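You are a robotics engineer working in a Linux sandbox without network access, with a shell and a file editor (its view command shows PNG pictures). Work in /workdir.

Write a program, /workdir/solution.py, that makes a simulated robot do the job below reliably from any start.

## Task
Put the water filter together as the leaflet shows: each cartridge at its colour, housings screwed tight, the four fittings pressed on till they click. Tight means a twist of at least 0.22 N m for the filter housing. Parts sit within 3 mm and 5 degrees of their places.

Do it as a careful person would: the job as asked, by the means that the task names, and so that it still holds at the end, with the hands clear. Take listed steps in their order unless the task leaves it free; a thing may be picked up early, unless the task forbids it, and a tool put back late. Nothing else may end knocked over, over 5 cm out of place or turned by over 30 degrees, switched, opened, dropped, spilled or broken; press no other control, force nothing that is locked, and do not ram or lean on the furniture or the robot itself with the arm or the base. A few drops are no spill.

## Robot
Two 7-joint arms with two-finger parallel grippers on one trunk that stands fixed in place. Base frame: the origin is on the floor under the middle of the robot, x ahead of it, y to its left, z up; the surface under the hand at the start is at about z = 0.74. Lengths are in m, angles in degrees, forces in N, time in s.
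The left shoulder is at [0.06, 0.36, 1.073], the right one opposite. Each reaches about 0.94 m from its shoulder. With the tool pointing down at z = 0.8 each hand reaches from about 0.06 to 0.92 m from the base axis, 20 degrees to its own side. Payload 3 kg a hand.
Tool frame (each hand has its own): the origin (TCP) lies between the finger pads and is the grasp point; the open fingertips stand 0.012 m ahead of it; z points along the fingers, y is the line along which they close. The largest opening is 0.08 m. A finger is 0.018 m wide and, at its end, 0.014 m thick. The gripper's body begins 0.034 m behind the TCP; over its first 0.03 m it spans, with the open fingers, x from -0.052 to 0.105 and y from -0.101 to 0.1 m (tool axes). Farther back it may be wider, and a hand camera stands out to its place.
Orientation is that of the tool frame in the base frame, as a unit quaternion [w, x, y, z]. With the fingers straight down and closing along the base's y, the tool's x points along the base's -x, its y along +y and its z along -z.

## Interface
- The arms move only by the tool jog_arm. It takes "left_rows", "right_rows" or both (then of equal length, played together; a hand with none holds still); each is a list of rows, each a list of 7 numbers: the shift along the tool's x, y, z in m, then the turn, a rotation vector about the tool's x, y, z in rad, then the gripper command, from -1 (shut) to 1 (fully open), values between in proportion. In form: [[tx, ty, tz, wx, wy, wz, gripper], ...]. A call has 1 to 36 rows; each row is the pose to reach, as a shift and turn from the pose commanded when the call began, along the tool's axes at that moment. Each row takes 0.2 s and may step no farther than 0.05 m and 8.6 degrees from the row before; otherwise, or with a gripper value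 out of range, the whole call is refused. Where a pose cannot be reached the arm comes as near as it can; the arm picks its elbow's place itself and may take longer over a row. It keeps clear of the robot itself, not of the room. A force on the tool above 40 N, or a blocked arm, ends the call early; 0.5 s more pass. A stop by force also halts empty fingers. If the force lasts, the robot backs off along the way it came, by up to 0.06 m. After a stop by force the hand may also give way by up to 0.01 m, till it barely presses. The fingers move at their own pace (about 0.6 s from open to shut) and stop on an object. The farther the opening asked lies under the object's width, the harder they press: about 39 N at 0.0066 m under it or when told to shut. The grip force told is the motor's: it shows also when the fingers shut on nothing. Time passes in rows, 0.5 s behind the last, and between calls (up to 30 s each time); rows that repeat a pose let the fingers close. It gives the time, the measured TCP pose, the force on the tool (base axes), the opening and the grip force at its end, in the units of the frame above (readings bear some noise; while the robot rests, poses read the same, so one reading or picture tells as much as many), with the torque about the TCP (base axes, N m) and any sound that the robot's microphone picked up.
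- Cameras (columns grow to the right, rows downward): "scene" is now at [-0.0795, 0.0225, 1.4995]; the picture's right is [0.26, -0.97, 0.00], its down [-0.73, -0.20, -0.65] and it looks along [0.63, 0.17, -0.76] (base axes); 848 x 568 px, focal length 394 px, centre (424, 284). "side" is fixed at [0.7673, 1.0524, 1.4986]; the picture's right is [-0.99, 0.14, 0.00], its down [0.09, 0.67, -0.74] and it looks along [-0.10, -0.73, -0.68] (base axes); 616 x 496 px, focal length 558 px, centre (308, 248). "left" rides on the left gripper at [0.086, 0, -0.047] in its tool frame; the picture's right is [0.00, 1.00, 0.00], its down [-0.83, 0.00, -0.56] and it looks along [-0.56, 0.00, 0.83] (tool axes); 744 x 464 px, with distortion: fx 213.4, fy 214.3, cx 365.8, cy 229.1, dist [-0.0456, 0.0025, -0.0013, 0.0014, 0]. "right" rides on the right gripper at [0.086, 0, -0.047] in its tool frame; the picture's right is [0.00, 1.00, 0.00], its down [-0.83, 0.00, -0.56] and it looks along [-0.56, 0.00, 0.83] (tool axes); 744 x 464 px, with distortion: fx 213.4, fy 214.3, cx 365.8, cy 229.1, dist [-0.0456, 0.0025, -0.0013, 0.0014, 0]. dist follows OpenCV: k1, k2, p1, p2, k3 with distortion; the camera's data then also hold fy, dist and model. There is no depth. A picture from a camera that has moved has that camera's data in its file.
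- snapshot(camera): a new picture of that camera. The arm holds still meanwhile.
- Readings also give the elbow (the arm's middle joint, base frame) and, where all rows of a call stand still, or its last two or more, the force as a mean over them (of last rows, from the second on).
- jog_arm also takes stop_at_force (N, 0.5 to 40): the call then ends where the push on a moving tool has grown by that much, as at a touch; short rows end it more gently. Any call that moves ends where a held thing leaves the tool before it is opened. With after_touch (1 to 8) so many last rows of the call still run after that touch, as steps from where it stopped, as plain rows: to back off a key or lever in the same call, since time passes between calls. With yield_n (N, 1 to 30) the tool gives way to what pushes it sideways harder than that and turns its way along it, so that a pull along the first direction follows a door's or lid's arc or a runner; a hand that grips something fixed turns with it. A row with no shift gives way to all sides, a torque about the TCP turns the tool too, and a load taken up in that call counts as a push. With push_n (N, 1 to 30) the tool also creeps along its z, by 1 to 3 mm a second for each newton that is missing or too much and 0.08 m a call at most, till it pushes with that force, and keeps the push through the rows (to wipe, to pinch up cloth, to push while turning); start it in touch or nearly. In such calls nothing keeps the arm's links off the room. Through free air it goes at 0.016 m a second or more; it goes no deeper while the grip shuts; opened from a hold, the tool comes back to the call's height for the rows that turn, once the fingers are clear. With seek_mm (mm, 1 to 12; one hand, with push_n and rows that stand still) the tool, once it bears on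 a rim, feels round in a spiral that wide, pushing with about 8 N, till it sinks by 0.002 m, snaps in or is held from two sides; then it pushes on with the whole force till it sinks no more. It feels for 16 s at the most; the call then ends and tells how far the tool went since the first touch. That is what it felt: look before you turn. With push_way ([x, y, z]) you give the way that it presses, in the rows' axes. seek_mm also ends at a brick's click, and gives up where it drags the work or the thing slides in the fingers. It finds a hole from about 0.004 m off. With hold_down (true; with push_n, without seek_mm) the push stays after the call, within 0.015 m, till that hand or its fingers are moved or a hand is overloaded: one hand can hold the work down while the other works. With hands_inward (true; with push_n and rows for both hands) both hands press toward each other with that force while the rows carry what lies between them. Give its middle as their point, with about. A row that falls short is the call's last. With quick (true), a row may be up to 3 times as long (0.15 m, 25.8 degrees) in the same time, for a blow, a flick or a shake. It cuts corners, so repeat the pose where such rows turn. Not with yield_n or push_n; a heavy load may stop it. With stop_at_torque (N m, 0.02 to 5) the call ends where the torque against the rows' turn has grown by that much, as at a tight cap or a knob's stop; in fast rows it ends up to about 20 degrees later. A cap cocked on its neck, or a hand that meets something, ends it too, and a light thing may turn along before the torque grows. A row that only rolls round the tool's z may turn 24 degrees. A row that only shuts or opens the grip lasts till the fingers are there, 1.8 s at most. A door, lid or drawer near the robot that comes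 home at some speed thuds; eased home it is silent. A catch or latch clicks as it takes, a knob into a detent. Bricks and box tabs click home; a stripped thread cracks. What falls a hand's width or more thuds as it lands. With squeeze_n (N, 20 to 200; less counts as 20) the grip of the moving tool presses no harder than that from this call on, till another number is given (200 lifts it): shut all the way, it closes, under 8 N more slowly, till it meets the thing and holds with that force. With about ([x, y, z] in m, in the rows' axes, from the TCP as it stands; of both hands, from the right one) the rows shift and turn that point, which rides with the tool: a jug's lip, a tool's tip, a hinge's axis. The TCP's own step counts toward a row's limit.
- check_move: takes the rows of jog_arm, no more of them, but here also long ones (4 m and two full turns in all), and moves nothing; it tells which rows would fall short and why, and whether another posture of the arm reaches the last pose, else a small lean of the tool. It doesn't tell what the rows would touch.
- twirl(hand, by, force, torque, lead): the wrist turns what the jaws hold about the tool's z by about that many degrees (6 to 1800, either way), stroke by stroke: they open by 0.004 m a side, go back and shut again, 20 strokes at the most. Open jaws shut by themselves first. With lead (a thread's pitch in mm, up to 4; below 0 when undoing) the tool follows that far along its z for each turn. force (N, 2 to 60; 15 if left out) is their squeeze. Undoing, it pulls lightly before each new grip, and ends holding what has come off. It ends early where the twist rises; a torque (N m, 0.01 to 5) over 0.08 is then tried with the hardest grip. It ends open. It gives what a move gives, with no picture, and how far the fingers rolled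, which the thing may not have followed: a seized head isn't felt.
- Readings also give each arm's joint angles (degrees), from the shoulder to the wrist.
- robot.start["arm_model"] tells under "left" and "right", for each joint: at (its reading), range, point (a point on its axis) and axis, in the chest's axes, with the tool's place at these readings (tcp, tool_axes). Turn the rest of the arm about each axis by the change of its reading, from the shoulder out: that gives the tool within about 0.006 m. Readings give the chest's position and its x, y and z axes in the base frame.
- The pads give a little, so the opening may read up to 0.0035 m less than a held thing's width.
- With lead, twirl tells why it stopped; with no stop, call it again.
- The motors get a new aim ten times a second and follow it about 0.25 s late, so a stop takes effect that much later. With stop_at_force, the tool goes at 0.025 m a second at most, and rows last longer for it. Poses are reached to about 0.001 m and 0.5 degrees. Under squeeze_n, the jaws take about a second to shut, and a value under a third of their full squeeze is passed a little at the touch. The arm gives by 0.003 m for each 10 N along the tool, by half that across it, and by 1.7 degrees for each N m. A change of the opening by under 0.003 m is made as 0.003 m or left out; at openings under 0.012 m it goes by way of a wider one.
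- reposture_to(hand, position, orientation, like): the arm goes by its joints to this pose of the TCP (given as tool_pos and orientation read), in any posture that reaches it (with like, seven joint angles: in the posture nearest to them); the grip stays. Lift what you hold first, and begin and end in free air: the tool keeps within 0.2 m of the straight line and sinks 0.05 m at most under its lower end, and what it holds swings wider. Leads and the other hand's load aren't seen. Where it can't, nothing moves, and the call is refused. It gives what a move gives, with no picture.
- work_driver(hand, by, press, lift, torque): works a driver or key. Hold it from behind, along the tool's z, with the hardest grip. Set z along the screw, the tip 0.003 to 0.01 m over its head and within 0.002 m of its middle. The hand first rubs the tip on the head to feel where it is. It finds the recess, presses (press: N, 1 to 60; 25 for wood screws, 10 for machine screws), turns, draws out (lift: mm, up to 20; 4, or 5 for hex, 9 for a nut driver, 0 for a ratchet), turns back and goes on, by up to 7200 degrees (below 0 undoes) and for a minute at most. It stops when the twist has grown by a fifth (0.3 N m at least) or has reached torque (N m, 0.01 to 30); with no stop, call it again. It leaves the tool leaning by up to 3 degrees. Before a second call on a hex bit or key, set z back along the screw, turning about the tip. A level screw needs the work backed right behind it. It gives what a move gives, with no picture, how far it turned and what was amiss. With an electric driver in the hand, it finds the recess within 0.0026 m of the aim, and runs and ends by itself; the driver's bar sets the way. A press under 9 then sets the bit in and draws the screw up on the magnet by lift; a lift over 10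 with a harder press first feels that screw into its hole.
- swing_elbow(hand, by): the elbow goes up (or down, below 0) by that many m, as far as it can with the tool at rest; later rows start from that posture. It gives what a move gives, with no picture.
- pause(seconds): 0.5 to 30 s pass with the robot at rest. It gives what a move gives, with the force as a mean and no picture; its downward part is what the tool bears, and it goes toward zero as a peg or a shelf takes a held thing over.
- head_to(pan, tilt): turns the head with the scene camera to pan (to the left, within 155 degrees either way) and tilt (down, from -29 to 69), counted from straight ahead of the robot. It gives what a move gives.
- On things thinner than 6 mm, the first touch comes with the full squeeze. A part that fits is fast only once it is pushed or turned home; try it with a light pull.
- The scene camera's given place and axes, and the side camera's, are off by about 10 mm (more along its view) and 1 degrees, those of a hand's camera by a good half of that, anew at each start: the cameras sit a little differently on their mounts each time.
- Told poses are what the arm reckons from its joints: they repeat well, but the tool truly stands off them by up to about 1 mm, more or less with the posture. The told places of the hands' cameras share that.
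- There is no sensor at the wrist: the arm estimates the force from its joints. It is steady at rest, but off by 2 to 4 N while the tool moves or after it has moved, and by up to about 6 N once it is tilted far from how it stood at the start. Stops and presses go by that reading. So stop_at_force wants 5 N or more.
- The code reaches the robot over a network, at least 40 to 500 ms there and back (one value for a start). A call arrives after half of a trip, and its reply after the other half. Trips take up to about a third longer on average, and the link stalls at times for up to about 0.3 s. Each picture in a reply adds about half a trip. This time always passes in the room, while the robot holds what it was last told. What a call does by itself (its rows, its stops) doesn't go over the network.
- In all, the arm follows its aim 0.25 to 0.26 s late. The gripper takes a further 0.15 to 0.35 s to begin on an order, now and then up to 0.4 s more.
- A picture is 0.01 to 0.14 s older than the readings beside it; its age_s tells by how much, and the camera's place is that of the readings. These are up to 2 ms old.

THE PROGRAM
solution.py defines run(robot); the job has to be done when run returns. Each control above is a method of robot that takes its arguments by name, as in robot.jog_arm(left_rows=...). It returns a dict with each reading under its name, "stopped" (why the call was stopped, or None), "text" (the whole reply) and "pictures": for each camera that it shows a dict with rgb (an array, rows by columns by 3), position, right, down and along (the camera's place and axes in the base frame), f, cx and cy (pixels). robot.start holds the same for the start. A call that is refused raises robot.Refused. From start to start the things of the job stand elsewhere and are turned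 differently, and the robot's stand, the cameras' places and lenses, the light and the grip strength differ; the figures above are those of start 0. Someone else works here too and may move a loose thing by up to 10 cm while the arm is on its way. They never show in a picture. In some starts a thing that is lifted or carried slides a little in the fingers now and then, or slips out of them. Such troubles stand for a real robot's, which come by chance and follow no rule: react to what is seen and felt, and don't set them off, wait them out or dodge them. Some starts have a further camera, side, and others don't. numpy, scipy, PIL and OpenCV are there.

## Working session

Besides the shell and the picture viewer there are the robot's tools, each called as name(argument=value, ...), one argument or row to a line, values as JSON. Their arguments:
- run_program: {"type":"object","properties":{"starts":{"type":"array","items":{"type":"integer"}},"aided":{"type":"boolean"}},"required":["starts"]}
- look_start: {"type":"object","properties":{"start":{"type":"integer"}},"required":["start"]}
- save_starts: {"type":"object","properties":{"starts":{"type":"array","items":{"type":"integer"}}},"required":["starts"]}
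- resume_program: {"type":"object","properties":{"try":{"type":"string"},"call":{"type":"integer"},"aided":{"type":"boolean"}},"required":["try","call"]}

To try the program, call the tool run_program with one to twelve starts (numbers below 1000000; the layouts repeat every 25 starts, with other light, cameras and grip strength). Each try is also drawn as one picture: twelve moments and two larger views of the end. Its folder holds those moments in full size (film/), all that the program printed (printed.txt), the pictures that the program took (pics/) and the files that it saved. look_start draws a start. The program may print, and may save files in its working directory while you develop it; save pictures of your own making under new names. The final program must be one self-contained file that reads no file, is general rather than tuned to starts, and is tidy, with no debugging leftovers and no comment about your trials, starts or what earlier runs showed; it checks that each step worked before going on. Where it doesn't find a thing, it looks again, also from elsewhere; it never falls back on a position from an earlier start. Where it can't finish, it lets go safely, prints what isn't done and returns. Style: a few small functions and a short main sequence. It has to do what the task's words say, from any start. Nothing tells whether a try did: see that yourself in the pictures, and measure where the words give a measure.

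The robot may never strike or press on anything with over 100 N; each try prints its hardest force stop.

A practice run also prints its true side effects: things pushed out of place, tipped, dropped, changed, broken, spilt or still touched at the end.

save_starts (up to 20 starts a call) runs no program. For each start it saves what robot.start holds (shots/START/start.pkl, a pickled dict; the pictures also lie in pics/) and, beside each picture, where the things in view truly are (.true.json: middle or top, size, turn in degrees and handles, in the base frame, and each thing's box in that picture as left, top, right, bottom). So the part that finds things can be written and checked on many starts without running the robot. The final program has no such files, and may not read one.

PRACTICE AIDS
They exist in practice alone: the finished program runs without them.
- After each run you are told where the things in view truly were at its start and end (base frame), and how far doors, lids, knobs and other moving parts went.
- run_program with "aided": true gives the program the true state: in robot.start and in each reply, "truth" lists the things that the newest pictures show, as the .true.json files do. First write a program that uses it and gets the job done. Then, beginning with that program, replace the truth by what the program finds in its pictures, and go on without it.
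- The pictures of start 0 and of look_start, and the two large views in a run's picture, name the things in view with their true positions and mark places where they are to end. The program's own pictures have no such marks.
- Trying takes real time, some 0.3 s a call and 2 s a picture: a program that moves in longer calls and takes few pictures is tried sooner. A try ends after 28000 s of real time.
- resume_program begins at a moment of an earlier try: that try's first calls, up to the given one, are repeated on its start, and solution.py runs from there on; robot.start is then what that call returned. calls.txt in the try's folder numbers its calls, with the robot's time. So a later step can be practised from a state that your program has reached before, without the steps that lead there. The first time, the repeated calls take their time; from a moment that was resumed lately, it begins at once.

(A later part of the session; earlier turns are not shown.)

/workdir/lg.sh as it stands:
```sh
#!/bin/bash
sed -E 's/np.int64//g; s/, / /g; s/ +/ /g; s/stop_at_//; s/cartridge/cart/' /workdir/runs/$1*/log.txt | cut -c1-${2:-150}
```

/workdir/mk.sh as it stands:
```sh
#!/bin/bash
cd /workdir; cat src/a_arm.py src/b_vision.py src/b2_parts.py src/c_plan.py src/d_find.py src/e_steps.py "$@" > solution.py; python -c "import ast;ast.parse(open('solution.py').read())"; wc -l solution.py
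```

```bash
cd /workdir && cat src/e_steps.py dev/log.py
```

```text
# ---------------------------------------------------------------- taking and putting

FEELERS = sorted((0.0011 * (i * heading(0) + j * heading(60)) for i in range(-3, 4) for j in range(-3, 4)),
                 key=lambda offset: (round(np.linalg.norm(offset), 5), bearing(offset)))[:31]


def approach(job, part):
    """Comes down over a part, looking on the way; plans anew if it is not where it was."""
    for _ in range(5):
        if part.lost:
            hunt(job, part)
        elif part.kind is SPOUT and tilt_of(part.place) < 10:
            sight(part, list(views_round(job, part.place, 0.18, 3)), part.place, any_posture=True)
        way, known = plan(job, part), part.place
        job.arm.jaws = (way.grip[5] + part.kind.play) / 0.04 - 1
        for height in (0.11, 0.045):
            travel(job, lifted(way.pick(part), height))
            view = job.look()
            part.lost = not follow(job, part, view)
            if part.lost or np.linalg.norm((part.place - known)[:3]) > 0.008:
                break
            for other in job.loose(part):
                if height > 0.1 and not other.kind.rest and np.linalg.norm((other.place - known)[:2]) < 0.2:
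                    follow(job, other, view)
        else:
            return way
    raise Trouble("it does not stay in one place")


def take(job, part, way):
    """Grips a part and lifts it clear."""
    arm, pose = job.arm, way.pick(part)
    arm.go(lifted(pose, 0.035))
    if arm.move(lifted(pose, 0.004), speed=0.025, stop_at_force=8):
        arm.move(pose, speed=0.006, stop_at_force=8)
    if arm.position[2] > pose[2] + 0.0025:
        raise Trouble("the fingers met something")
    origin, axes = in_hand(way.grip)
    origin += (pose[:3] - arm.position) @ arm.axes * [1, 0, 1]
    if abs(arm.grip(0, squeeze_n=20 if part.kind is SEAL else 200) - way.grip[5]) > 0.003:
        raise Trouble("the grip missed")
    job.load, part.touched = Load(part, origin, axes, pose, arm.width), True
    arm.go(lifted(pose, 0.02), speed=0.03)


def align(job, part, way):
    """Carries the load low to the front of the base, then over where it goes; gives the pose that it has there."""
    def goal():
        return job.load.pose_for(way.put(job, part))

    def settled():
        view = job.look()
        return sight_load(job, view) & (way.spot is not None or view.eye[2] < job.base[2] + 0.04 or sight_base(job, view))

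    if way.spot is None and part.kind is not SEAL:
        porch = goal() + [*(0.1 - part.seat[1]) * heading(job.base[3] + 90), 0, 0]
        porch[2] = safe_heights(job, porch[None])[0]
        travel(job, porch)
        settled()
    for _ in range(5):
        travel(job, lifted(goal(), 0.014 + (part.kind.entry if way.spot is None else 0.014) * (part.kind is not SEAL)))
        if settled():
            return goal()
    raise Trouble("it does not come into line")


def press(arm, pose, force, speed=0.008):
    """Pushes down on a pose till the force is there; gives the height that is left over it."""
    arm.move(lifted(pose, -0.004 - force / 1500), speed=speed, stop_at_force=force)
    if not arm.stopped:
        arm.go(lifted(pose, 0.002))
    elif "force" not in arm.stopped:
        raise Trouble(arm.stopped)
    return arm.position[2] - pose[2]


def feel_in(arm, home, force, slack):
    """Lowers the load till it is within the slack of home, trying round the spot where it meets a rim."""
    for offset in FEELERS:
        pose = home + np.r_[offset, 0, 0]
        arm.go(lifted(pose, 0.019), speed=0.05)
        if press(arm, pose, force, 0.012) < slack:
            return pose
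        arm.go(lifted(arm.pose, 0.019 + home[2] - arm.position[2]), speed=0.05)
    raise Trouble("it does not go in")


def let_go(job, play=RELEASE, rise=0.04):
    job.arm.grip(job.arm.width + play)
    if job.load:
        job.load.part.place, job.load = job.load.place(job.arm), None
    job.arm.go(lifted(job.arm.pose, rise), speed=0.08)


def back_off(job, part):
    """After a mishap: puts back what the hand still holds, lets go and rises. The part has to be found anew."""
    arm, load = job.arm, job.load
    part.lost = True
    if load and "left the tool" not in (arm.stopped or "") and arm.width > 0.002:
        with contextlib.suppress(Trouble):
            arm.go(lifted(arm.pose, 0.02), speed=0.05)
            travel(job, lifted(load.source, 0.04))
            part.lost = abs(press(arm, load.source, 8, 0.02)) > 0.003
    let_go(job, 0.01 + (max(load.width - arm.width, 0) if load else 0), 0.06)


# ---------------------------------------------------------------- the leaflet's steps

def sight_seal(job, part):
    """How the seal lies on its collar."""
    job.arm.go(job.over_base([*part.seat[:2], 0.046, -90, 0]))
    view = job.look()
    sight_base(job, view)
    views, seat = [view.without(view.fingers)], job.seat(part)
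    places = [refine(views, SEAL.shape, seat + [0, 0, height, 0, 0, 0], [0.004, 0.004, 0.004, 0, 10, 10],
                     (12, 8, 6, 4, 2, 1.5, 1.5)) for height in (0.002, 0.012)]
    scores = support(views, SEAL.shape, places)
    place = places[scores.argmax()]
    if scores.max() < 0.15 or np.linalg.norm((place - seat)[:2]) > 0.01:
        raise Trouble("it is not on its collar")
    return place


def fit_seal(job, part, home):
    """Lays the seal on its collar, levels it and strips it down with the fingertips."""
    arm = job.arm
    arm.move(home, speed=0.012, stop_at_force=8)
    let_go(job, SEAL.play, 0.025)
    arm.jaws = 0.042 / 0.04 - 1
    ring = sight_seal(job, part)
    for _ in range(4):
        turn = wrapped(2 * (bearing(ring[4:]) - job.base[3] + 90)) / 2 * (tilt_of(ring) > 3)
        pose = job.over_base([*part.seat[:2], 0.0163, np.clip(turn, -58, 58) - 90, 0])
        for width, height in ((0.042, 0.01), (0.051, 0)):
            arm.go(lifted(pose, 0.028))
            arm.grip(width)
            left = press(arm, lifted(pose, height), 32, 0.01)
        arm.go(lifted(pose, 0.028))
        ring = sight_seal(job, part)
        if left < 0.0018 and ring[2] < job.seat(part)[2] + 0.002 and tilt_of(ring) < 4:
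            return
    raise Trouble("it does not go down the collar")


def fit_cartridge(job, part, home):
    feel_in(job.arm, home, 32, 0.004)
    let_go(job, 0.01)


def fit_housing(job, part, home):
    """Sets the housing on its collar and screws it down in strokes till the twist is there."""
    arm, turn = job.arm, 0
    arm.move(lifted(home, 0.02), speed=0.025, stop_at_force=8)
    feel_in(arm, home, 8, 0.0135)
    let_go(job, 0.013, 0.012)
    for _ in range(16):
        start = job.over_base([*part.seat[:2], 0.096, -32, 0])
        arm.grip(0.068)
        arm.go(start, spin=110, quick=True)
        if abs(arm.grip(0) - HOUSING.grips[0][5]) > 0.003:
            raise Trouble("the grip missed")
        arm.move(arm.pose - [0, 0, 0, 116, 0], spin=100 if turn < 680 else 25, push_n=10, stop_at_torque=0.5)
        stroke = wrapped(start[3] - arm.pose[3])
        turn += stroke
        if arm.stopped and stroke < 6:
            break
    else:
        raise Trouble("it does not come tight")
    if not part.seat[0]:
        draw_nearer(job)
    let_go(job, 0.012)
    return turn


def draw_nearer(job):
    """Slides the base a little towards the shoulder by its middle housing: fitting the elbow takes a long reach."""
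    arm = job.arm
    arm.grip(0.068)
    arm.go(job.over_base([0, 0, 0.085, -90, 0]))
    arm.grip(0)
    shift = 0.028 * heading(bearing(arm.shoulder - job.base[:3]))
    arm.go(arm.pose + [*shift, 0, 0], speed=0.02)
    arm.go(arm.pose - [*shift / 28, 0, 0])
    job.base = job.base + [*shift * 26 / 28, 0, 0, 0]


def fit_fitting(job, part, home):
    """Presses a fitting in till it clicks; where the fingers come down too far for that, it grips higher."""
    arm = job.arm
    arm.clicked = False
    pose = feel_in(arm, home, 8, 0.006)
    outward = np.r_[heading(bearing(pose[:3] - arm.shoulder)), 0, 0]
    for slants in ((0.0015, 0), (0.0015, 0.003), (0.0015, -0.0015)):
        for slant in slants:
            press(arm, pose + slant * outward, 33)
            if arm.clicked:
                return let_go(job)
        arm.grip(arm.width + RELEASE)
        arm.go(lifted(pose, arm.position[2] - pose[2] + 0.004))
        arm.grip(0)
    raise Trouble("it does not click")


FITTERS = {SEAL: fit_seal, HOUSING: fit_housing, **dict.fromkeys(CARTRIDGES.values(), fit_cartridge),
           **dict.fromkeys(FITTINGS, fit_fitting)}


def confirm(job, part):
    """Looks at the base from the front: where it now stands, and whether the part has stayed in its seat."""
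    travel(job, job.over_base([0.8 * part.seat[0], 0.07, 0.15, -90, 0]))
    view = job.look()
    part.fitted = True
    sight_base(job, view)
    return sight(Part(part.kind), [view], job.seat(part))


def install(job, part):
    """Brings a part to its seat, by way of other places if need be, and starts over after a mishap."""
    for _ in range(8):
        try:
            way = approach(job, part)
            take(job, part, way)
            home = align(job, part, way)
            if way.spot is None:
                FITTERS[part.kind](job, part, home)
                part.fitted = True
                return part.kind is SEAL or confirm(job, part)
            feel_in(job.arm, home, 8, 0.006)
            let_go(job, 0.01)
            part.place = way.put(job, part)
        except Trouble as trouble:
            print(f"{part.kind.name}: {trouble}")
            back_off(job, part)
    raise Trouble("it could not be fitted")


def in_order(job):
    """The parts step by step, each with its seat; within a step, those in front go first."""
    for step in map(list, LEAFLET):
        while step:
            kinds, front = [kind for kind, _ in step], placed(np.array([-0.1, 0.3, 0]), job.base)
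            part = min((part for part in job.parts if part.kind in kinds and not part.seat),
                       key=lambda part: np.linalg.norm(part.place[:3] - front))
            _, part.seat = step.pop(kinds.index(part.kind))
            yield part


def run(robot):
    other = Arm(robot, "right")
    other.move(lifted(other.pose, 0.08))
    other.move(np.array([0.35, -0.4, 1.15, 0, 0]))
    job = Job(robot)
    survey(job, calibrate(job))
    for part in in_order(job):
        install(job, part)
    travel(job, OVERVIEWS[0])

# ================= development logging (not part of the final program)
import pickle, functools, traceback, time
np.set_printoptions(precision=4, suppress=True, linewidth=200)
_L = open('log.txt', 'w'); _S = dict(n=0, snaps=[], truth=None, job=None, clock=0, seen={}, part=None)
def log(*a): print('%4d %4.0f' % (_S['n'], _S['clock']), *a, file=_L, flush=True)
def r3(x, k=3): return np.round(np.asarray(x, float), k).tolist()
def pl(p): return '[%.4f %.4f %.4f %.0f %.0f %.0f]' % tuple(p)
class _R:
    def __init__(s, r): s.r, s.start, s.Refused = r, r.start, r.Refused
    def __getattr__(s, k):
        def f(**kw):
            o = getattr(s.r, k)(**kw); _S['n'] += 1; _S['clock'] = o.get('clock', _S['clock']); _S['last'] = o
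            h = [l for l in o.get('text', '').splitlines() if l.startswith('heard')]
            st = (o.get('stopped') or '').split('hand): ')[-1]
            if h or (st and not ('stop_at_force' in kw and 'changed' in st) and 'torque' not in st): log('  !!', {a: b for a, b in kw.items() if 'rows' not in a}, st[:40], h, r3(o.get('left_tool_pos', [])), o.get('left_ft_force'), o.get('left_gripper_width'))
            return o
        return f
NAMES = {'seal': 'housing seal', 'housing': 'filter housing', 'yellow cartridge': 'sediment', 'black cartridge': 'carbon', 'green cartridge': 'mineral', 'base': 'filter base'}
CEN = {'elbow': [.0055, 0, .018], 'spout': [.0165, 0, .054], 'base': [-.004, 0, -.009], 'seal': [0, 0, 0], 'housing': [0, 0, .054], 'stopper': [0, 0, .0135], 'knob': [0, 0, .0095]}
def true_of(kind, p):
    T = [t for t in _S['truth'] or [] if NAMES.get(kind.name, kind.name) in t['name']]
    if not T: return ''
    c = placed(np.array(CEN.get(kind.name, [0, 0, .045])), p)
    t = min(T, key=lambda t: np.linalg.norm(t['centre'] - c))
    return 'err %s%s tilt %s' % (r3((c - t['centre']) * 1000, 1), ' yaw %.1f' % wrapped(p[3] - t['yaw'] - (180 if kind is BASE else 270)) if kind.keyed else '', t['tilt'])
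_look = Job.look
def _look2(job):
    v = _look(job); o = _S['last']; _S['job'] = job; _S['truth'] = o.get('truth'); v.n = _S['n']; P = _S['part']
    _S['snaps'].append(dict(o['pictures']['left'], n=_S['n'], tool=(job.arm.position, job.arm.axes), w=job.arm.width, truth=o.get('truth'), mount=job.mount.copy(), base=job.base, bench=job.bench, part=P and P.kind.name,
                            place=P and P.place, load=job.load.place(job.arm) if job.load else None,
                            parts=[dict(vars(p), kind=p.kind.name) for p in job.parts], held=job.load and dict(vars(job.load), part=job.parts.index(job.load.part))))
    for t in o.get('truth') or []:
        old = _S['seen'].setdefault(t['name'], [])
        if not any(np.linalg.norm(np.array(t['centre']) - c) < .004 for c in old):
            if len(old) >= (3 if 'housing' in t['name'] else 1) and not (P and P.touched and not P.lost and NAMES.get(P.kind.name, P.kind.name) in t['name']):
                log('MOVED', t['name'], t['centre'], t['yaw'], t['tilt'], 'from', min(old, key=lambda c: np.linalg.norm(np.array(t['centre']) - c)))
            old.append(t['centre'])
    return v
Job.look = _look2
def wrap(name, after=None, before=None):
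    f = globals()[name]
    @functools.wraps(f)
    def g(*a, **k):
        if before: before(*a, **k)
        t = time.process_time(); r = f(*a, **k); _S['dt'] = time.process_time() - t
        if after: after(r, *a, **k)
        return r
    globals()[name] = g
    for k in FITTERS:
        if FITTERS[k] is f: FITTERS[k] = g
def _sup(views, kind, p, **k): return r3([support([v.without(v.fingers)], kind.shape, p, **k)[0] for v in views][-3:], 2)
wrap('calibrate', lambda r, job: log('calibrated', job.mount, pl(job.base), true_of(BASE, job.base), _sup(r, BASE, job.base)))
wrap('sight', lambda r, part, views, guess, any_posture=False: log('  sight', part.kind.name, 'ok' if r else 'NO', pl(part.place if r else guess), _sup(views, part.kind, part.place if r else guess), true_of(part.kind, part.place if r else guess)))
wrap('sight_base', lambda r, job, v: log('  base', 'ok' if r else 'SHIFTED', r3(job.base[:4], 4), _sup([uncovered(job, v)], BASE, job.base, least_seen=.3), true_of(BASE, job.base)))
wrap('plan', lambda r, job, part: log('  plan', r3(r.grip), 'pick', r3(r.pick(part)[3:], 0), r.spot is not None and pl(r.spot), round(r.put_yaw), '%.0fs' % _S['dt']))
wrap('press', lambda r, arm, pose, force, *a: log('  press', force, 'left %.1f' % (r * 1000)))
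wrap('take', lambda r, job, part, way: log('  taken', job.load.width, job.arm.width))
wrap('fit_housing', lambda r, *a: log('  turned', r))
wrap('sight_seal', lambda r, job, part: log('  ring', r3((r - job.seat(part))[:3] * 1000, 1), r3(r[4:], 0), true_of(SEAL, r)))
wrap('sight_load', lambda r, job, v: log('  load', 'ok' if r else 'SLID', _S['before'], job.arm.width, '' if r else pl(job.load.place(job.arm)) + true_of(job.load.part.kind, job.load.place(job.arm))),
     lambda job, v: _S.update(before=(r3(support([v], job.load.part.kind.shape, job.load.place(job.arm), least_seen=.4), 2), true_of(job.load.part.kind, job.load.place(job.arm)))))
wrap('hunt', lambda r, job, part: log('  found', pl(part.place), '%.0fs' % _S['dt']), lambda job, part: log('HUNT', part.kind.name))
wrap('back_off', None, lambda job, part: log('TROUBLE', traceback.format_exc().splitlines()[-1][:70]))
wrap('find_base', None, lambda job: log('FIND BASE'))
wrap('install', None, lambda job, part: (_S.update(part=part), log('=====', part.kind.name, part.seat)))
_install = install
def install(job, part):
    if part.kind.name.split()[-1] in SKIP: return
    try: _install(job, part)
    except Trouble as t: log('GIVEN UP', t); print(part.kind.name, t)
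SKIP = ()
_move = Arm.move
def _move2(arm, *g, **k):
    a = arm.pose; r = _move(arm, *g, **k)
    if 'push_n' in k and (k['spin'] < 50 or not r): log('  stroke %.1f z %.4f' % (wrapped(a[3] - arm.pose[3]), arm.position[2]), r, _S['last']['left_ft_torque'][2])
    return r
Arm.move = _move2
_run = run
def restore(robot, d):
    job = Job(robot); job.mount[:] = d['mount']; job.base, job.bench = np.array(d['base']), np.array(d['bench']); K = {k.name: k for k, _ in sum(LEAFLET,[])}
    job.parts = [Part(**{k: K[x] if k == 'kind' else np.array(x) if k in ('place', 'home') and x is not None else x for k, x in p.items()}) for p in d['parts']]
    if d['held']: job.load = Load(**{k: job.parts[x] if k == 'part' else x if k == 'width' else np.array(x) for k, x in d['held'].items()})
    job.arm.jaws = -1 if d['held'] else job.arm.width / .04 - 1
    return job
def run(robot):
    try: _run(_R(robot))
    except Exception: log(traceback.format_exc()); print(traceback.format_exc()[-200:])
    if _S['job']: print('fitted', sum(p.fitted for p in _S['job'].parts))
    pickle.dump(_S['snaps'], open('views.pkl', 'wb'))
```

```bash
cd /workdir && ./mk.sh dev/log.py && ls runs | tail -20
```

```text
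1324 solution.py
020_start39
020_start41
020_start46
021_start3
022_start3
023_start3
024_start3
025_start0
025_start14
025_start21
025_start4
026_start14
027_start14
028_start14
029_start21
030_start14
031_start0
031_start14
031_start21
031_start4
```

run_program(
  starts=[0,4,14,21,7,9],
  aided=true,
)

```text
start 0: the program did not end by itself; ended at 3056 s after 1647 calls; force stops 3, the hardest at 51 N; side effects: none; picture: runs/032_start0/film.png
truly, at the start (base frame, m): filter base middle [0.675, 0.276, 0.765], turned -139.0 degrees; housing seal middle [0.612, 0.443, 0.758], turned -133.0 degrees; sediment cartridge middle [0.839, 0.479, 0.785], turned -147.0 degrees; housing seal middle [0.558, 0.384, 0.758], turned -133.0 degrees; carbon cartridge middle [0.915, 0.525, 0.785], turned -112.0 degrees; housing seal middle [0.503, 0.326, 0.758], turned -133.0 degrees; mineral cartridge middle [0.89, 0.431, 0.785], turned -127.0 degrees; filter housing middle [0.52, 0.078, 0.794], turned -131.0 degrees; filter housing middle [0.423, 0.189, 0.794], turned -155.0 degrees; filter housing middle [0.355, 0.102, 0.794], turned -108.0 degrees; spout middle [0.856, 0.651, 0.801], turned -144.0 degrees; tap knob middle [0.734, 0.538, 0.758], turned -144.0 degrees; inlet elbow middle [0.816, 0.605, 0.766], turned -144.0 degrees; drain stopper middle [0.775, 0.568, 0.762], turned -144.0 degrees; feeder leaflet middle [0.651, -0.015, 0.873], turned 45.0 degrees; seal board middle [0.558, 0.384, 0.749], turned -133.0 degrees
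truly, at the end (base frame, m): filter base middle [0.649, 0.28, 0.765], turned -139.0 degrees; housing seal middle [0.653, 0.283, 0.776], turned -151.0 degrees; sediment cartridge middle [0.72, 0.341, 0.819], turned -176.0 degrees; housing seal middle [0.719, 0.341, 0.776], turned -114.0 degrees; carbon cartridge middle [0.653, 0.283, 0.819], turned 159.0 degrees; housing seal middle [0.587, 0.225, 0.776], turned -121.0 degrees; mineral cartridge middle [0.587, 0.225, 0.819], turned 163.0 degrees; filter housing middle [0.652, 0.283, 0.832], turned 3.0 degrees; filter housing middle [0.586, 0.225, 0.832], turned 38.0 degrees; filter housing middle [0.718, 0.34, 0.832], turned 106.0 degrees; spout middle [0.553, 0.131, 0.748], turned -7.0 degrees; tap knob middle [0.514, 0.194, 0.784], turned 137.0 degrees; inlet elbow middle [0.779, 0.571, 0.766], turned -115.0 degrees; drain stopper middle [0.755, 0.405, 0.788], turned 117.0 degrees; feeder leaflet middle [0.651, -0.015, 0.873], turned 45.0 degrees; seal board middle [0.557, 0.384, 0.749], turned -133.0 degrees
stopper: it does not go in
elbow: it does not go in
elbow: it does not go in
elbow: it does not go in
elbow: it does not go in
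elbow: it does not go in
elbow: it does not go in
elbow: stopped in row 2 (left hand): the held thing left the tool; the commanded pose is now the measured one
elbow it could not be fitted
spout: stopped in row 11 (left hand): the held thing left the tool; the commanded pose is now the measured one
spout: the hand finds no room
spout: stopped in row 5 (left hand): the held thing left the tool; the commanded pose is now the measured one
spout: it does not go in

start 4: the program did not end by itself; ended at 1016 s after 617 calls; force stops 2, the hardest at 52 N; side effects: none; picture: runs/032_start4/film.png
truly, at the start (base frame, m): filter base middle [0.655, 0.279, 0.765], turned -134.0 degrees; housing seal middle [0.595, 0.393, 0.758], turned -141.0 degrees; sediment cartridge middle [0.856, 0.453, 0.785], turned -137.0 degrees; housing seal middle [0.533, 0.342, 0.758], turned -141.0 degrees; carbon cartridge middle [0.936, 0.608, 0.785], turned -128.0 degrees; housing seal middle [0.472, 0.291, 0.758], turned -141.0 degrees; mineral cartridge middle [0.878, 0.513, 0.785], turned -124.0 degrees; filter housing middle [0.496, 0.091, 0.794], turned -142.0 degrees; filter housing middle [0.427, 0.203, 0.794], turned -110.0 degrees; filter housing middle [0.4, 0.005, 0.794], turned -140.0 degrees; spout middle [0.826, 0.679, 0.801], turned -137.0 degrees; tap knob middle [0.719, 0.552, 0.758], turned -137.0 degrees; inlet elbow middle [0.791, 0.628, 0.766], turned -137.0 degrees; drain stopper middle [0.755, 0.586, 0.762], turned -137.0 degrees; feeder leaflet middle [0.651, -0.015, 0.873], turned 45.0 degrees; seal board middle [0.534, 0.342, 0.749], turned -140.0 degrees
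truly, at the end (base frame, m): filter base middle [0.628, 0.283, 0.765], turned -138.0 degrees; housing seal middle [0.631, 0.286, 0.776], turned -155.0 degrees; sediment cartridge middle [0.697, 0.345, 0.819], turned 139.0 degrees; housing seal middle [0.697, 0.344, 0.776], turned -164.0 degrees; carbon cartridge middle [0.632, 0.285, 0.819], turned 176.0 degrees; housing seal middle [0.566, 0.227, 0.776], turned -123.0 degrees; mineral cartridge middle [0.566, 0.227, 0.819], turned 172.0 degrees; filter housing middle [0.696, 0.345, 0.832], turned 46.0 degrees; filter housing middle [0.565, 0.227, 0.832], turned 70.0 degrees; filter housing middle [0.631, 0.286, 0.832], turned -8.0 degrees; spout middle [0.515, 0.217, 0.766], turned -163.0 degrees; tap knob middle [0.494, 0.195, 0.784], turned 143.0 degrees; inlet elbow middle [0.759, 0.379, 0.792], turned -137.0 degrees; drain stopper middle [0.732, 0.409, 0.788], turned 114.0 degrees; seal board middle [0.535, 0.35, 0.749], turned -143.0 degrees; feeder leaflet middle [0.651, -0.015, 0.873], turned 45.0 degrees
spout: stopped in row 2 (left hand): the held thing left the tool; the commanded pose is now the measured one

start 14: the program ran to its end; ended at 1290 s after 764 calls; force stops 4, the hardest at 52 N; side effects: none; picture: runs/032_start14/film.png
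truly, at the start (base frame, m): filter base middle [0.683, 0.292, 0.765], turned -137.0 degrees; housing seal middle [0.608, 0.384, 0.758], turned -152.0 degrees; sediment cartridge middle [0.82, 0.483, 0.785], turned -128.0 degrees; housing seal middle [0.537, 0.346, 0.758], turned -152.0 degrees; carbon cartridge middle [0.927, 0.619, 0.785], turned -145.0 degrees; housing seal middle [0.467, 0.308, 0.758], turned -152.0 degrees; mineral cartridge middle [0.951, 0.495, 0.785], turned -137.0 degrees; filter housing middle [0.49, 0.023, 0.794], turned -136.0 degrees; filter housing middle [0.386, 0.175, 0.794], turned -117.0 degrees; filter housing middle [0.375, 0.062, 0.794], turned -123.0 degrees; spout middle [0.825, 0.671, 0.801], turned -136.0 degrees; tap knob middle [0.719, 0.544, 0.758], turned -136.0 degrees; inlet elbow middle [0.791, 0.62, 0.766], turned -136.0 degrees; drain stopper middle [0.755, 0.578, 0.762], turned -136.0 degrees; feeder leaflet middle [0.651, -0.015, 0.873], turned 45.0 degrees; seal board middle [0.537, 0.346, 0.749], turned -152.0 degrees
truly, at the end (base frame, m): filter base middle [0.665, 0.255, 0.765], turned -139.0 degrees; housing seal middle [0.669, 0.257, 0.776], turned -176.0 degrees; sediment cartridge middle [0.736, 0.316, 0.819], turned -141.0 degrees; housing seal middle [0.736, 0.315, 0.776], turned 176.0 degrees; carbon cartridge middle [0.667, 0.257, 0.82], turned -140.0 degrees; housing seal middle [0.603, 0.2, 0.776], turned 175.0 degrees; mineral cartridge middle [0.602, 0.202, 0.819], turned 160.0 degrees; filter housing middle [0.669, 0.257, 0.832], turned -73.0 degrees; filter housing middle [0.602, 0.2, 0.832], turned 64.0 degrees; filter housing middle [0.735, 0.315, 0.832], turned 67.0 degrees; spout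 middle [0.549, 0.148, 0.828], turned -140.0 degrees; tap knob middle [0.53, 0.17, 0.784], turned -127.0 degrees; inlet elbow middle [0.799, 0.348, 0.792], turned -141.0 degrees; drain stopper middle [0.773, 0.378, 0.788], turned 114.0 degrees; seal board middle [0.537, 0.345, 0.749], turned -152.0 degrees; fittings board middle [0.776, 0.599, 0.751], turned -138.0 degrees
housing: it does not come tight
housing: stopped in row 3 (left hand): the force on the tool passed its limit at 40 N (the readings are from after the stop); the commanded pose is now the measured one
housing: stopped in row 6 (left hand): the held thing left the tool; the commanded pose is now the measured one
fitted 13

start 21: the program ran to its end; ended at 1857 s after 837 calls; force stops 2, the hardest at 50 N; side effects: none; picture: runs/032_start21/film.png
truly, at the start (base frame, m): filter base middle [0.683, 0.268, 0.765], turned -140.0 degrees; housing seal middle [0.58, 0.387, 0.758], turned -141.0 degrees; sediment cartridge middle [0.836, 0.501, 0.785], turned -119.0 degrees; housing seal middle [0.518, 0.337, 0.758], turned -141.0 degrees; carbon cartridge middle [0.894, 0.555, 0.785], turned -140.0 degrees; housing seal middle [0.456, 0.286, 0.758], turned -141.0 degrees; mineral cartridge middle [0.946, 0.518, 0.785], turned -115.0 degrees; filter housing middle [0.512, 0.09, 0.794], turned -167.0 degrees; filter housing middle [0.379, 0.19, 0.794], turned -123.0 degrees; filter housing middle [0.435, 0.047, 0.794], turned -141.0 degrees; spout middle [0.817, 0.615, 0.801], turned -144.0 degrees; tap knob middle [0.695, 0.503, 0.758], turned -144.0 degrees; inlet elbow middle [0.777, 0.569, 0.766], turned -144.0 degrees; drain stopper middle [0.735, 0.533, 0.762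], turned -144.0 degrees; feeder leaflet middle [0.651, -0.015, 0.873], turned 45.0 degrees; seal board middle [0.518, 0.337, 0.749], turned -141.0 degrees
truly, at the end (base frame, m): filter base middle [0.654, 0.272, 0.765], turned -140.0 degrees; housing seal middle [0.657, 0.274, 0.776], turned -153.0 degrees; sediment cartridge middle [0.726, 0.33, 0.819], turned 150.0 degrees; housing seal middle [0.59, 0.218, 0.776], turned 178.0 degrees; carbon cartridge middle [0.658, 0.274, 0.819], turned -171.0 degrees; housing seal middle [0.726, 0.33, 0.776], turned -110.0 degrees; mineral cartridge middle [0.589, 0.219, 0.819], turned -143.0 degrees; filter housing middle [0.725, 0.33, 0.832], turned 40.0 degrees; filter housing middle [0.589, 0.218, 0.832], turned 58.0 degrees; filter housing middle [0.657, 0.274, 0.832], turned 0.0 degrees; spout middle [0.536, 0.167, 0.828], turned -141.0 degrees; tap knob middle [0.517, 0.19, 0.784], turned 135.0 degrees; inlet elbow middle [0.751, 0.499, 0.754], turned 157.0 degrees; drain stopper middle [0.764, 0.393, 0.788], turned 111.0 degrees; seal board middle [0.52, 0.338, 0.749], turned -141.0 degrees; fittings board middle [0.767, 0.549, 0.751], turned -143.0 degrees
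stopper: it does not go in
elbow: the hand finds no room
elbow: the fingers met something
elbow: the hand finds no room
elbow: the hand finds no room
elbow: the hand finds no room
elbow: the hand finds no room
elbow it could not be fitted
fitted 12

start 7: the program did not end by itself; ended at 2509 s after 1207 calls; force stops 3, the hardest at 54 N; side effects: wf elbow on the floor; picture: runs/032_start7/film.png
truly, at the start (base frame, m): filter base middle [0.682, 0.284, 0.765], turned -142.0 degrees; housing seal middle [0.628, 0.427, 0.758], turned -135.0 degrees; sediment cartridge middle [0.806, 0.49, 0.785], turned -133.0 degrees; housing seal middle [0.572, 0.37, 0.758], turned -135.0 degrees; carbon cartridge middle [0.866, 0.558, 0.785], turned -156.0 degrees; housing seal middle [0.516, 0.313, 0.758], turned -135.0 degrees; mineral cartridge middle [0.893, 0.48, 0.785], turned -128.0 degrees; filter housing middle [0.536, 0.086, 0.794], turned -127.0 degrees; filter housing middle [0.416, 0.238, 0.794], turned -136.0 degrees; filter housing middle [0.358, 0.12, 0.794], turned -124.0 degrees; spout middle [0.771, 0.639, 0.801], turned -136.0 degrees; tap knob middle [0.665, 0.511, 0.758], turned -136.0 degrees; inlet elbow middle [0.737, 0.588, 0.766], turned -136.0 degrees; drain stopper middle [0.701, 0.546, 0.762], turned -136.0 degrees; feeder leaflet middle [0.651, -0.015, 0.873], turned 45.0 degrees; feeder flower middle [0.795, -0.11, 0.763], turned 45.0 degrees
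truly, at the end (base frame, m): filter base middle [0.655, 0.288, 0.765], turned -141.0 degrees; housing seal middle [0.659, 0.291, 0.776], turned -140.0 degrees; sediment cartridge middle [0.728, 0.346, 0.819], turned 178.0 degrees; housing seal middle [0.728, 0.346, 0.776], turned -115.0 degrees; carbon cartridge middle [0.659, 0.292, 0.819], turned -165.0 degrees; housing seal middle [0.59, 0.236, 0.776], turned 178.0 degrees; mineral cartridge middle [0.59, 0.236, 0.819], turned -147.0 degrees; filter housing middle [0.658, 0.291, 0.832], turned 12.0 degrees; filter housing middle [0.589, 0.236, 0.832], turned 36.0 degrees; filter housing middle [0.727, 0.346, 0.832], turned 45.0 degrees; spout middle [0.511, 0.217, 0.811], turned -135.0 degrees; tap knob middle [0.516, 0.209, 0.784], turned -97.0 degrees; inlet elbow middle [0.337, 0.903, 0.008], turned -94.0 degrees; drain stopper middle [0.721, 0.534, 0.762], turned -142.0 degrees; seal board middle [0.574, 0.371, 0.749], turned -134.0 degrees; feeder leaflet middle [0.651, -0.015, 0.873], turned 45.0 degrees
stopper: the grip missed
stopper: the grip missed
stopper: the grip missed
stopper: the grip missed
stopper: the grip missed
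stopper: the grip missed
stopper: the grip missed
stopper: the grip missed
stopper it could not be fitted
elbow: it does not go in
elbow: it is not in sight
elbow: it is not in sight
elbow: it is not in sight
elbow: it is not in sight
elbow: it is not in sight
elbow: it is not in sight
elbow: it is not in sight
elbow it could not be fitted
spout: it does not click
spout: the grip missed
spout: the hand finds no room

start 9: the program did not end by itself; ended at 1900 s after 970 calls; force stops 3, the hardest at 48 N; side effects: none; picture: runs/032_start9/film.png
truly, at the start (base frame, m): filter base middle [0.699, 0.277, 0.765], turned -133.0 degrees; housing seal middle [0.666, 0.465, 0.758], turned -136.0 degrees; sediment cartridge middle [0.852, 0.515, 0.785], turned -132.0 degrees; housing seal middle [0.608, 0.409, 0.758], turned -136.0 degrees; carbon cartridge middle [0.93, 0.559, 0.785], turned -117.0 degrees; housing seal middle [0.551, 0.354, 0.758], turned -136.0 degrees; mineral cartridge middle [0.899, 0.465, 0.785], turned -124.0 degrees; filter housing middle [0.521, 0.091, 0.794], turned -146.0 degrees; filter housing middle [0.426, 0.156, 0.794], turned -139.0 degrees; filter housing middle [0.361, 0.048, 0.794], turned -121.0 degrees; spout middle [0.843, 0.66, 0.801], turned -137.0 degrees; tap knob middle [0.734, 0.534, 0.758], turned -137.0 degrees; inlet elbow middle [0.808, 0.609, 0.766], turned -137.0 degrees; drain stopper middle [0.771, 0.568, 0.762], turned -137.0 degrees; feeder leaflet middle [0.651, -0.015, 0.873], turned 45.0 degrees; feeder flower middle [0.689, -0.216, 0.763], turned 45.0 degrees
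truly, at the end (base frame, m): filter base middle [0.673, 0.28, 0.765], turned -133.0 degrees; housing seal middle [0.677, 0.283, 0.776], turned -155.0 degrees; sediment cartridge middle [0.737, 0.348, 0.819], turned -151.0 degrees; housing seal middle [0.737, 0.347, 0.776], turned -153.0 degrees; carbon cartridge middle [0.676, 0.283, 0.819], turned -108.0 degrees; housing seal middle [0.617, 0.219, 0.776], turned -173.0 degrees; mineral cartridge middle [0.617, 0.219, 0.819], turned 168.0 degrees; filter housing middle [0.736, 0.347, 0.832], turned 48.0 degrees; filter housing middle [0.616, 0.219, 0.832], turned 44.0 degrees; filter housing middle [0.676, 0.283, 0.832], turned 51.0 degrees; spout middle [0.912, 0.683, 0.748], turned -136.0 degrees; tap knob middle [0.548, 0.181, 0.784], turned 144.0 degrees; inlet elbow middle [0.732, 0.635, 0.748], turned 44.0 degrees; drain stopper middle [0.752, 0.549, 0.762], turned 160.0 degrees; fittings board middle [0.774, 0.569, 0.751], turned -137.0 degrees; seal board middle [0.612, 0.412, 0.749], turned -135.0 degrees
green cartridge: the base is not in sight
stopper: the grip missed
stopper: the hand finds no room
stopper: the grip missed
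stopper: the hand finds no room
stopper: the grip missed
stopper: the grip missed
stopper: the grip missed
stopper: the grip missed
stopper it could not be fitted
elbow: it does not stay in one place
elbow: the hand finds no room
elbow: the hand finds no room
elbow: the hand finds no room
elbow: the hand finds no room
elbow: the hand finds no room
elbow: the hand finds no room
elbow it could not be fitted
spout: it does not go in
```

```bash
cd /workdir && ls runs/032_start0 runs/032_start4 && for s in 0 4 7 9; do echo "--- $s"; tail -5 runs/032_start$s/printed.txt; tail -8 runs/032_start$s/log.txt | cut -c1-200; tail -3 runs/032_start$s/calls.txt | cut -c1-200; done
```

```text
runs/032_start0:
calls.txt
film
film.png
log.txt
pics
printed.txt
solution.py

runs/032_start4:
calls.txt
film
film.png
log.txt
pics
printed.txt
solution.py
--- 0
elbow it could not be fitted
spout: stopped in row 11 (left hand): the held thing left the tool; the commanded pose is now the measured one
spout: the hand finds no room
spout: stopped in row 5 (left hand): the held thing left the tool; the commanded pose is now the measured one
spout: it does not go in
1627 3026   press 8 left 9.0
1631 3032   press 8 left 10.8
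1635 3037   press 8 left 10.6
1639 3041   press 8 left 12.9
1640 3042 TROUBLE <run_path>.Trouble: it does not go in
1642 3047   !! {} the held thing left the tool; the comman [] [0.485, 0.152, 0.848] [-1.6, -1.1, -2.0] 0.0295
1644 3050 HUNT spout
1647 3056 MOVED spout [0.553, 0.131, 0.748] -7.0 94 from [0.535, 0.176, 0.856]
1645 3054.4 s jog_arm
1646 3055.6 s jog_arm
1647 3055.9 s snapshot
--- 4
spout: stopped in row 2 (left hand): the held thing left the tool; the commanded pose is now the measured one
 605 1001   press 8 left 17.2
 608 1004   press 8 left 17.0
 611 1007   press 8 left 17.2
 612 1008   !! {} the held thing left the tool; the comman [] [0.513, 0.176, 0.882] [-0.3, 0.5, 0.3] 0.0184
 612 1008 TROUBLE <run_path>.Trouble: stopped in row 2 (left hand): the held thing left 
 614 1011 HUNT spout
 617 1016 MOVED spout [0.515, 0.217, 0.766] -163.0 94 from [0.516, 0.175, 0.85]
 617 1016 MOVED seal board [0.535, 0.35, 0.749] -143.0 0 from [0.538, 0.346, 0.749]
615 1015.4 s jog_arm
616 1016.3 s jog_arm
617 1016.4 s snapshot
--- 7
elbow: it is not in sight
elbow it could not be fitted
spout: it does not click
spout: the grip missed
spout: the hand finds no room
1194 2474   sight spout NO [0.7034 0.2159 0.7880 336 0 0] [-0.01, 0.14, 0.03] err [207.4, -7.8, 31.0] yaw -159.0 tilt 34
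1194 2474   sight spout NO [0.7388 0.2075 0.7400 152 0 0] [-0.02, 0.13, 0.01] err [213.3, -1.8, -17.0] yaw 17.0 tilt 34
1194 2474   sight spout NO [0.6761 0.2321 0.7640 0 0 0] [0.03, 0.09, -0.03] err [181.6, 15.1, 7.0] yaw -135.0 tilt 34
1194 2474   sight spout ok [0.7343 0.2086 0.7400 143 0 0] [0.3] err [210.2, 1.6, -17.0] yaw 7.6 tilt 34
1204 2497   sight spout NO [0.7470 0.2089 0.7520 128 0 0] [0.05, 0.1, 0.0] err [225.9, 4.9, -5.0] yaw -7.0 tilt 34
1204 2497   sight spout NO [0.7516 0.2333 0.7400 160 0 0] [0.0, 0.13, 0.12] err [225.1, 21.9, -17.0] yaw 25.0 tilt 34
1204 2497   sight spout NO [0.7358 0.2241 0.7880 280 0 0] [0.12, 0.02, 0.11] err [227.7, -9.2, 31.0] yaw 145.0 tilt 34
1204 2497   sight spout NO [0.7470 0.1929 0.7880 128 0 0] [0.05, 0.08, 0.04] err [225.9, -11.1, 31.0] yaw -7.0 tilt 34
1205 2506.9 s jog_arm
1206 2508.1 s jog_arm
1207 2508.3 s snapshot
--- 9
elbow: the hand finds no room
elbow: the hand finds no room
elbow: the hand finds no room
elbow it could not be fitted
spout: it does not go in
 953 1869   press 8 left 12.3
 956 1873   press 8 left 12.0
 959 1877   press 8 left 11.9
 960 1878 TROUBLE <run_path>.Trouble: it does not go in
 965 1891   press 8 left 12.6
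 967 1894 HUNT spout
 970 1900 MOVED spout [0.912, 0.683, 0.748] -136.0 94 from [0.843, 0.66, 0.801]
 970 1900 MOVED fittings board [0.774, 0.569, 0.751] -137.0 0 from [0.786, 0.575, 0.751]
968 1899.1 s jog_arm
969 1900.1 s jog_arm
970 1900.3 s snapshot
```

```bash
cd /workdir && ./lg.sh 032_start0 170 | awk '/===== stopper/{f=1} f' | awk '/press 8/{c++; if(c>6){s=s" "$NF; next}} !/press 8/{if(s!=""){print "   more:" s}; s=""; c=0} {print}' | head -150
```

```text
 391 733 ===== stopper [0.158 0.0237 0 0]
 391 733 plan [0.0 25.0 0.0 0.0 0.027 0.016] pick [-10.0 25.0] False -120 1s
 394 739 sight stopper ok [0.7737 0.5682 0.7480 0 0 0] [0.44] err [-1.3 0.2 -0.5] tilt 0
 396 741 sight stopper ok [0.7750 0.5679 0.7480 0 0 0] [0.47] err [-0.0 -0.1 -0.5] tilt 0
 401 750 taken 0.0167 0.0167
 405 758 MOVED tap knob [0.738 0.538 0.758] -144.0 0 from [0.734 0.538 0.758]
 405 758 MOVED inlet elbow [0.82 0.604 0.766] -137.0 0 from [0.816 0.605 0.766]
 405 758 MOVED fittings board [0.804 0.585 0.751] -144.0 0 from [0.799 0.586 0.751]
 405 758 load ok ([0.39] 'err [2.3 3.8 -0.1] tilt 2') 0.0167 
 408 762 load ok ([0.48] 'err [2.8 4.5 0.1] tilt 2') 0.0167 
 408 762 base ok [0.6519 0.2826 0.774 41.1611] [0.4] err [-0.1 0.0 0.0] yaw 0.2 tilt 0
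 410 766 press 8 left 13.8
 413 770 press 8 left 13.8
 416 774 press 8 left 13.7
 419 779 press 8 left 13.8
 422 783 press 8 left 13.5
 425 787 press 8 left 13.5
   more: 13.5 13.6 13.6 13.6 13.5 13.4 13.4 13.4 13.4 13.3 12.8 13.2 13.2 13.3 13.2 12.9 13.0 12.9 12.9 13.0 11.4 11.1 11.9 13.1 13.0
 501 899 TROUBLE <run_path>.Trouble: it does not go in
 505 910 press 8 left 1.1
 507 913 plan [0.0 25.0 0.0 0.0 0.027 0.016] pick [-10.0 25.0] False -120 1s
 509 916 sight stopper ok [0.7770 0.5676 0.7490 -10 0 -0] [0.39] err [-2.1 0.5 0.5] tilt 0
 511 918 sight stopper ok [0.7767 0.5675 0.7490 -10 0 -0] [0.42] err [-2.4 0.5 0.5] tilt 0
 516 927 taken 0.0167 0.0167
 520 935 load ok ([0.44] 'err [1.1 2.1 0.4] tilt 1') 0.0167 
 523 939 load ok ([0.5] 'err [1.4 2.7 0.4] tilt 1') 0.0167 
 523 939 base ok [0.6517 0.2828 0.774 41.2481] [0.37] err [-0.3 0.1 0.0] yaw 0.2 tilt 0
 525 942 press 8 left 12.8
 528 947 press 8 left 14.8
 531 951 press 8 left 14.6
 534 955 press 8 left 12.6
 537 960 !! {'force': 8} the force on the tool changed by as much ['heard: snap'] [0.756 0.406 0.802] [-0.4 0.9 -1.7] 0.0167
 537 960 press 8 left 1.3
 538 964 press 33 left 1.2
 544 973 base ok [0.6523 0.283 0.774 41.127] [0.57] err [0.2 0.4 0.0] yaw 0.1 tilt 0
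 544 973 sight stopper ok [0.7542 0.4054 0.7740 41 0 0] [0.54] err [-0.8 0.4 -0.5] tilt 0
 544 973 ===== elbow [0.158 -0.0223 0 90]
 544 973 plan [-90.0 15.0 0.006 0.0 0.031 0.028] pick [35.0 15.0] [0.7742 0.5693 0.7480 -10 0 0] -10 23s
 547 1001 sight elbow ok [0.8233 0.5992 0.7480 130 0 0] [0.39] err [-0.2 0.4 0.0] yaw -3.0 tilt 0
 549 1003 sight elbow ok [0.8234 0.5989 0.7480 130 0 0] [0.35] err [-0.2 0.1 0.0] yaw -2.6 tilt 0
 554 1013 taken 0.0281 0.0281
 559 1022 load ok ([0.35] 'err [0.4 -0.7 -1.6] yaw -2.0 tilt 0') 0.0281 
 561 1026 press 8 left 11.6
 564 1031 press 8 left 11.6
 567 1035 press 8 left 11.7
 570 1040 press 8 left 11.6
 573 1044 press 8 left 11.7
 576 1049 press 8 left 11.5
   more: 11.6 11.7 11.6 11.6 11.6 11.5 11.4 11.4 11.6 11.5 11.4 11.3 11.5 11.5 11.3 11.4 11.4 11.2 11.4 11.2 11.4 11.2 11.0 11.2 11.2
 652 1164 TROUBLE <run_path>.Trouble: it does not go in
 657 1178 press 8 left -1.2
 659 1181 plan [-90.0 15.0 0.006 0.0 0.031 0.028] pick [40.0 15.0] [0.7815 0.5633 0.7480 170 0 0] 170 24s
 661 1207 sight elbow ok [0.8249 0.5995 0.7465 130 -0 0] [0.39] err [1.4 0.7 -1.5] yaw -2.6 tilt 0
 663 1209 sight elbow ok [0.8264 0.6004 0.7465 132 -0 0] [0.41] err [2.7 1.5 -1.5] yaw -0.5 tilt 0
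 668 1218 taken 0.0281 0.0281
 672 1224 MOVED spout [0.863 0.649 0.801] -145.0 0 from [0.856 0.651 0.801]
 672 1224 load ok ([0.23] 'err [0.9 2.8 -1.1] yaw 0.1 tilt 1') 0.0281 
 674 1227 press 8 left 12.3
 677 1232 press 8 left 12.5
 680 1236 press 8 left 12.2
 683 1241 press 8 left 12.5
 686 1246 press 8 left 12.1
 689 1250 press 8 left 12.2
   more: 12.4 12.4 12.4 12.3 12.2 12.4 12.3 12.2 12.2 12.3 12.4 12.2 12.2 12.1 12.3 12.3 12.3 12.3 12.3 12.1 12.2 12.1 12.3 12.1 12.2
 765 1364 TROUBLE <run_path>.Trouble: it does not go in
 769 1373 press 8 left -0.3
 771 1377 plan [-90.0 20.0 0.006 0.0 0.031 0.028] pick [43.0 20.0] [0.7815 0.5633 0.7480 170 0 0] 170 21s
 773 1399 sight elbow ok [0.8254 0.5993 0.7465 131 -0 0] [0.38] err [1.8 0.5 -1.5] yaw -2.1 tilt 0
 775 1401 sight elbow ok [0.8270 0.5999 0.7465 131 -0 0] [0.42] err [3.4 1.1 -1.5] yaw -1.7 tilt 0
 780 1411 taken 0.0284 0.0284
 784 1416 load ok ([0.17] 'err [1.1 2.8 -1.4] yaw -1.0 tilt 2') 0.0284 
 786 1420 press 8 left 12.1
 789 1424 press 8 left 12.0
 792 1428 press 8 left 12.0
 795 1433 press 8 left 12.1
 798 1438 press 8 left 11.9
 801 1442 press 8 left 12.0
   more: 12.1 12.0 12.0 12.1 12.0 12.0 12.0 12.2 12.0 11.8 12.0 12.0 12.0 12.1 11.9 11.8 11.8 11.9 12.1 11.9 11.8 12.0 11.9 11.9 11.9
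 877 1556 TROUBLE <run_path>.Trouble: it does not go in
 881 1565 press 8 left -0.0
 883 1568 plan [-90.0 20.0 0.006 0.0 0.031 0.028] pick [41.0 20.0] [0.7815 0.5633 0.7480 170 0 0] 170 22s
 885 1592 sight elbow ok [0.8264 0.5989 0.7463 131 -0 0] [0.4] err [1.9 1.1 -1.7] yaw -1.3 tilt 0
 887 1594 sight elbow ok [0.8278 0.5998 0.7463 129 -0 0] [0.42] err [3.3 2.1 -1.7] yaw -2.7 tilt 0
 892 1603 taken 0.0283 0.0283
 896 1608 load ok ([0.24] 'err [1.2 3.1 -1.9] yaw -3.1 tilt 0') 0.0283 
 898 1612 press 8 left 11.9
 901 1617 press 8 left 12.1
 904 1621 press 8 left 12.0
 907 1626 press 8 left 12.2
 910 1630 press 8 left 12.2
 913 1635 press 8 left 12.0
   more: 12.1 12.0 12.1 12.2 12.0 12.2 12.0 12.3 12.0 11.8 12.2 12.2 12.0 12.2 12.0 12.0 12.0 12.2 12.0 12.1 12.2 12.1 12.0 12.0 11.9
 989 1751 TROUBLE <run_path>.Trouble: it does not go in
 993 1760 press 8 left 0.4
 995 1764 plan [-90.0 20.0 0.006 0.0 0.031 0.028] pick [39.0 20.0] [0.7815 0.5633 0.7480 170 0 0] 170 22s
 997 1786 sight elbow ok [0.8264 0.5986 0.7463 129 -0 0] [0.4] err [1.9 0.9 -1.7] yaw -1.5 tilt 0
 999 1788 sight elbow ok [0.8278 0.5995 0.7463 132 -0 0] [0.42] err [3.1 1.6 -1.7] yaw 1.5 tilt 0
1004 1798 taken 0.0283 0.0283
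1008 1803 load ok ([0.19] 'err [1.3 3.1 -2.4] yaw 1.0 tilt 0') 0.0283 
1010 1807 press 8 left 11.9
1013 1812 press 8 left 11.9
1016 1816 press 8 left 12.0
1019 1820 press 8 left 11.9
1022 1825 press 8 left 12.0
1025 1830 press 8 left 11.9
   more: 11.6 11.8 11.9 11.8 11.8 12.2 12.0 11.8 11.8 11.9 12.0 11.7 11.9 11.8 12.0 11.9 11.8 11.9 11.9 11.9 11.9 11.9 11.9 11.7 11.9
1101 1944 TROUBLE <run_path>.Trouble: it does not go in
1105 1953 press 8 left 0.2
1107 1957 plan [-90.0 20.0 0.006 0.0 0.031 0.028] pick [42.0 20.0] [0.7815 0.5633 0.7480 170 0 0] 170 21s
1109 1979 sight elbow ok [0.8275 0.5985 0.7463 131 -0 0] [0.36] err [1.9 0.8 -1.7] yaw -1.4 tilt 0
1111 1981 sight elbow ok [0.8289 0.5993 0.7463 129 -0 0] [0.46] err [3.4 1.6 -1.7] yaw -3.1 tilt 0
1116 1991 taken 0.0283 0.0283
1120 1996 load ok ([0.24] 'err [0.9 3.3 -1.3] yaw -3.1 tilt 0') 0.0283 
1122 2000 press 8 left 12.0
1125 2005 press 8 left 12.2
1128 2010 press 8 left 12.0
1131 2014 press 8 left 12.4
1134 2019 press 8 left 12.3
1137 2023 press 8 left 12.1
   more: 12.2 12.2 12.1 12.2 12.0 12.2 12.2 12.2 12.2 12.3 11.9 12.2 12.1 12.1 12.2 12.1 12.2 12.3 12.4 12.1 12.0 12.4 12.1 12.2 12.1
1213 2137 TROUBLE <run_path>.Trouble: it does not go in
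1217 2146 press 8 left 0.4
1219 2149 plan [-90.0 20.0 0.006 0.0 0.031 0.028] pick [39.0 20.0] [0.7815 0.5633 0.7480 170 0 0] 170 23s
1221 2173 sight elbow ok [0.8271 0.5979 0.7463 129 -0 0] [0.4] err [1.6 1.3 -1.7] yaw -1.7 tilt 0
1223 2175 sight elbow ok [0.8281 0.5987 0.7463 131 -0 0] [0.45] err [2.5 2.0 -1.7] yaw -0.1 tilt 0
1228 2185 taken 0.0284 0.0284
1232 2190 load ok ([0.17] 'err [0.8 2.9 -1.7] yaw -0.1 tilt 0') 0.0284 
1234 2194 press 8 left 12.1
1237 2198 press 8 left 12.1
1240 2203 press 8 left 12.2
1243 2208 press 8 left 12.0
1246 2212 press 8 left 12.2
1249 2217 press 8 left 12.2
   more: 12.1 12.2 12.2 12.2 12.1 11.9 12.3 12.3 12.1 11.9 10.4 12.2 12.1 12.0 12.2 12.3 12.2 12.3 12.2 12.2 12.3 -1.3
1317 2320 plan [90.0 20.0 0.006 0.0 0.031 0.028] pick [-100.0 20.0] False 131 1s
1322 2330 MOVED tap knob [0.739 0.534 0.758] -144.0 0 from [0.738 0.538 0.758]
1322 2330 MOVED fittings board [0.805 0.581 0.751] -144.0 0 from [0.804 0.585 0.751]
1322 2330 sight elbow ok [0.7808 0.5640 0.7480 172 0 0] [0.35] err [-0.7 0.8 0.0] yaw 1.9 tilt 0
1324 2332 sight elbow ok [0.7807 0.5644 0.7480 171 0 0] [0.43] err [-0.7 1.2 0.0] yaw 1.3 tilt 0
1329 2342 taken 0.0281 0.0281
1330 2344 !! {} the held thing left the tool; the comman [] [0.776 0.565 0.806] [-0.5 -0.6 -3.1] 0.0036
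1330 2344 TROUBLE <run_path>.Trouble: stopped in row 2 (left hand): the held thing left 
1332 2347 GIVEN UP it could not be fitted
1332 2347 ===== knob [-0.162 0.0238 0 0]
1332 2347 plan [0.0 -15.0 0.0 0.0 0.018 0.024] pick [-30.0 -15.0] False -110 1s
1336 2354 sight knob ok [0.7387 0.5345 0.7480 0 0 0] [0.79] err [-0.3 0.5 -0.5] tilt 0
1338 2356 sight knob ok [0.7386 0.5340 0.7480 0 0 0] [0.88] err [-0.4 0.0 -0.5] tilt 0
1343 2366 taken 0.0238 0.0238
1348 2375 load ok ([0.7] 'err [0.4 0.7 -0.6] tilt 0') 0.0238 
1348 2375 base ok [0.6524 0.2824 0.774 41.2235] [0.71] err [0.4 -0.3 0.0] yaw 0.2 tilt 0
```

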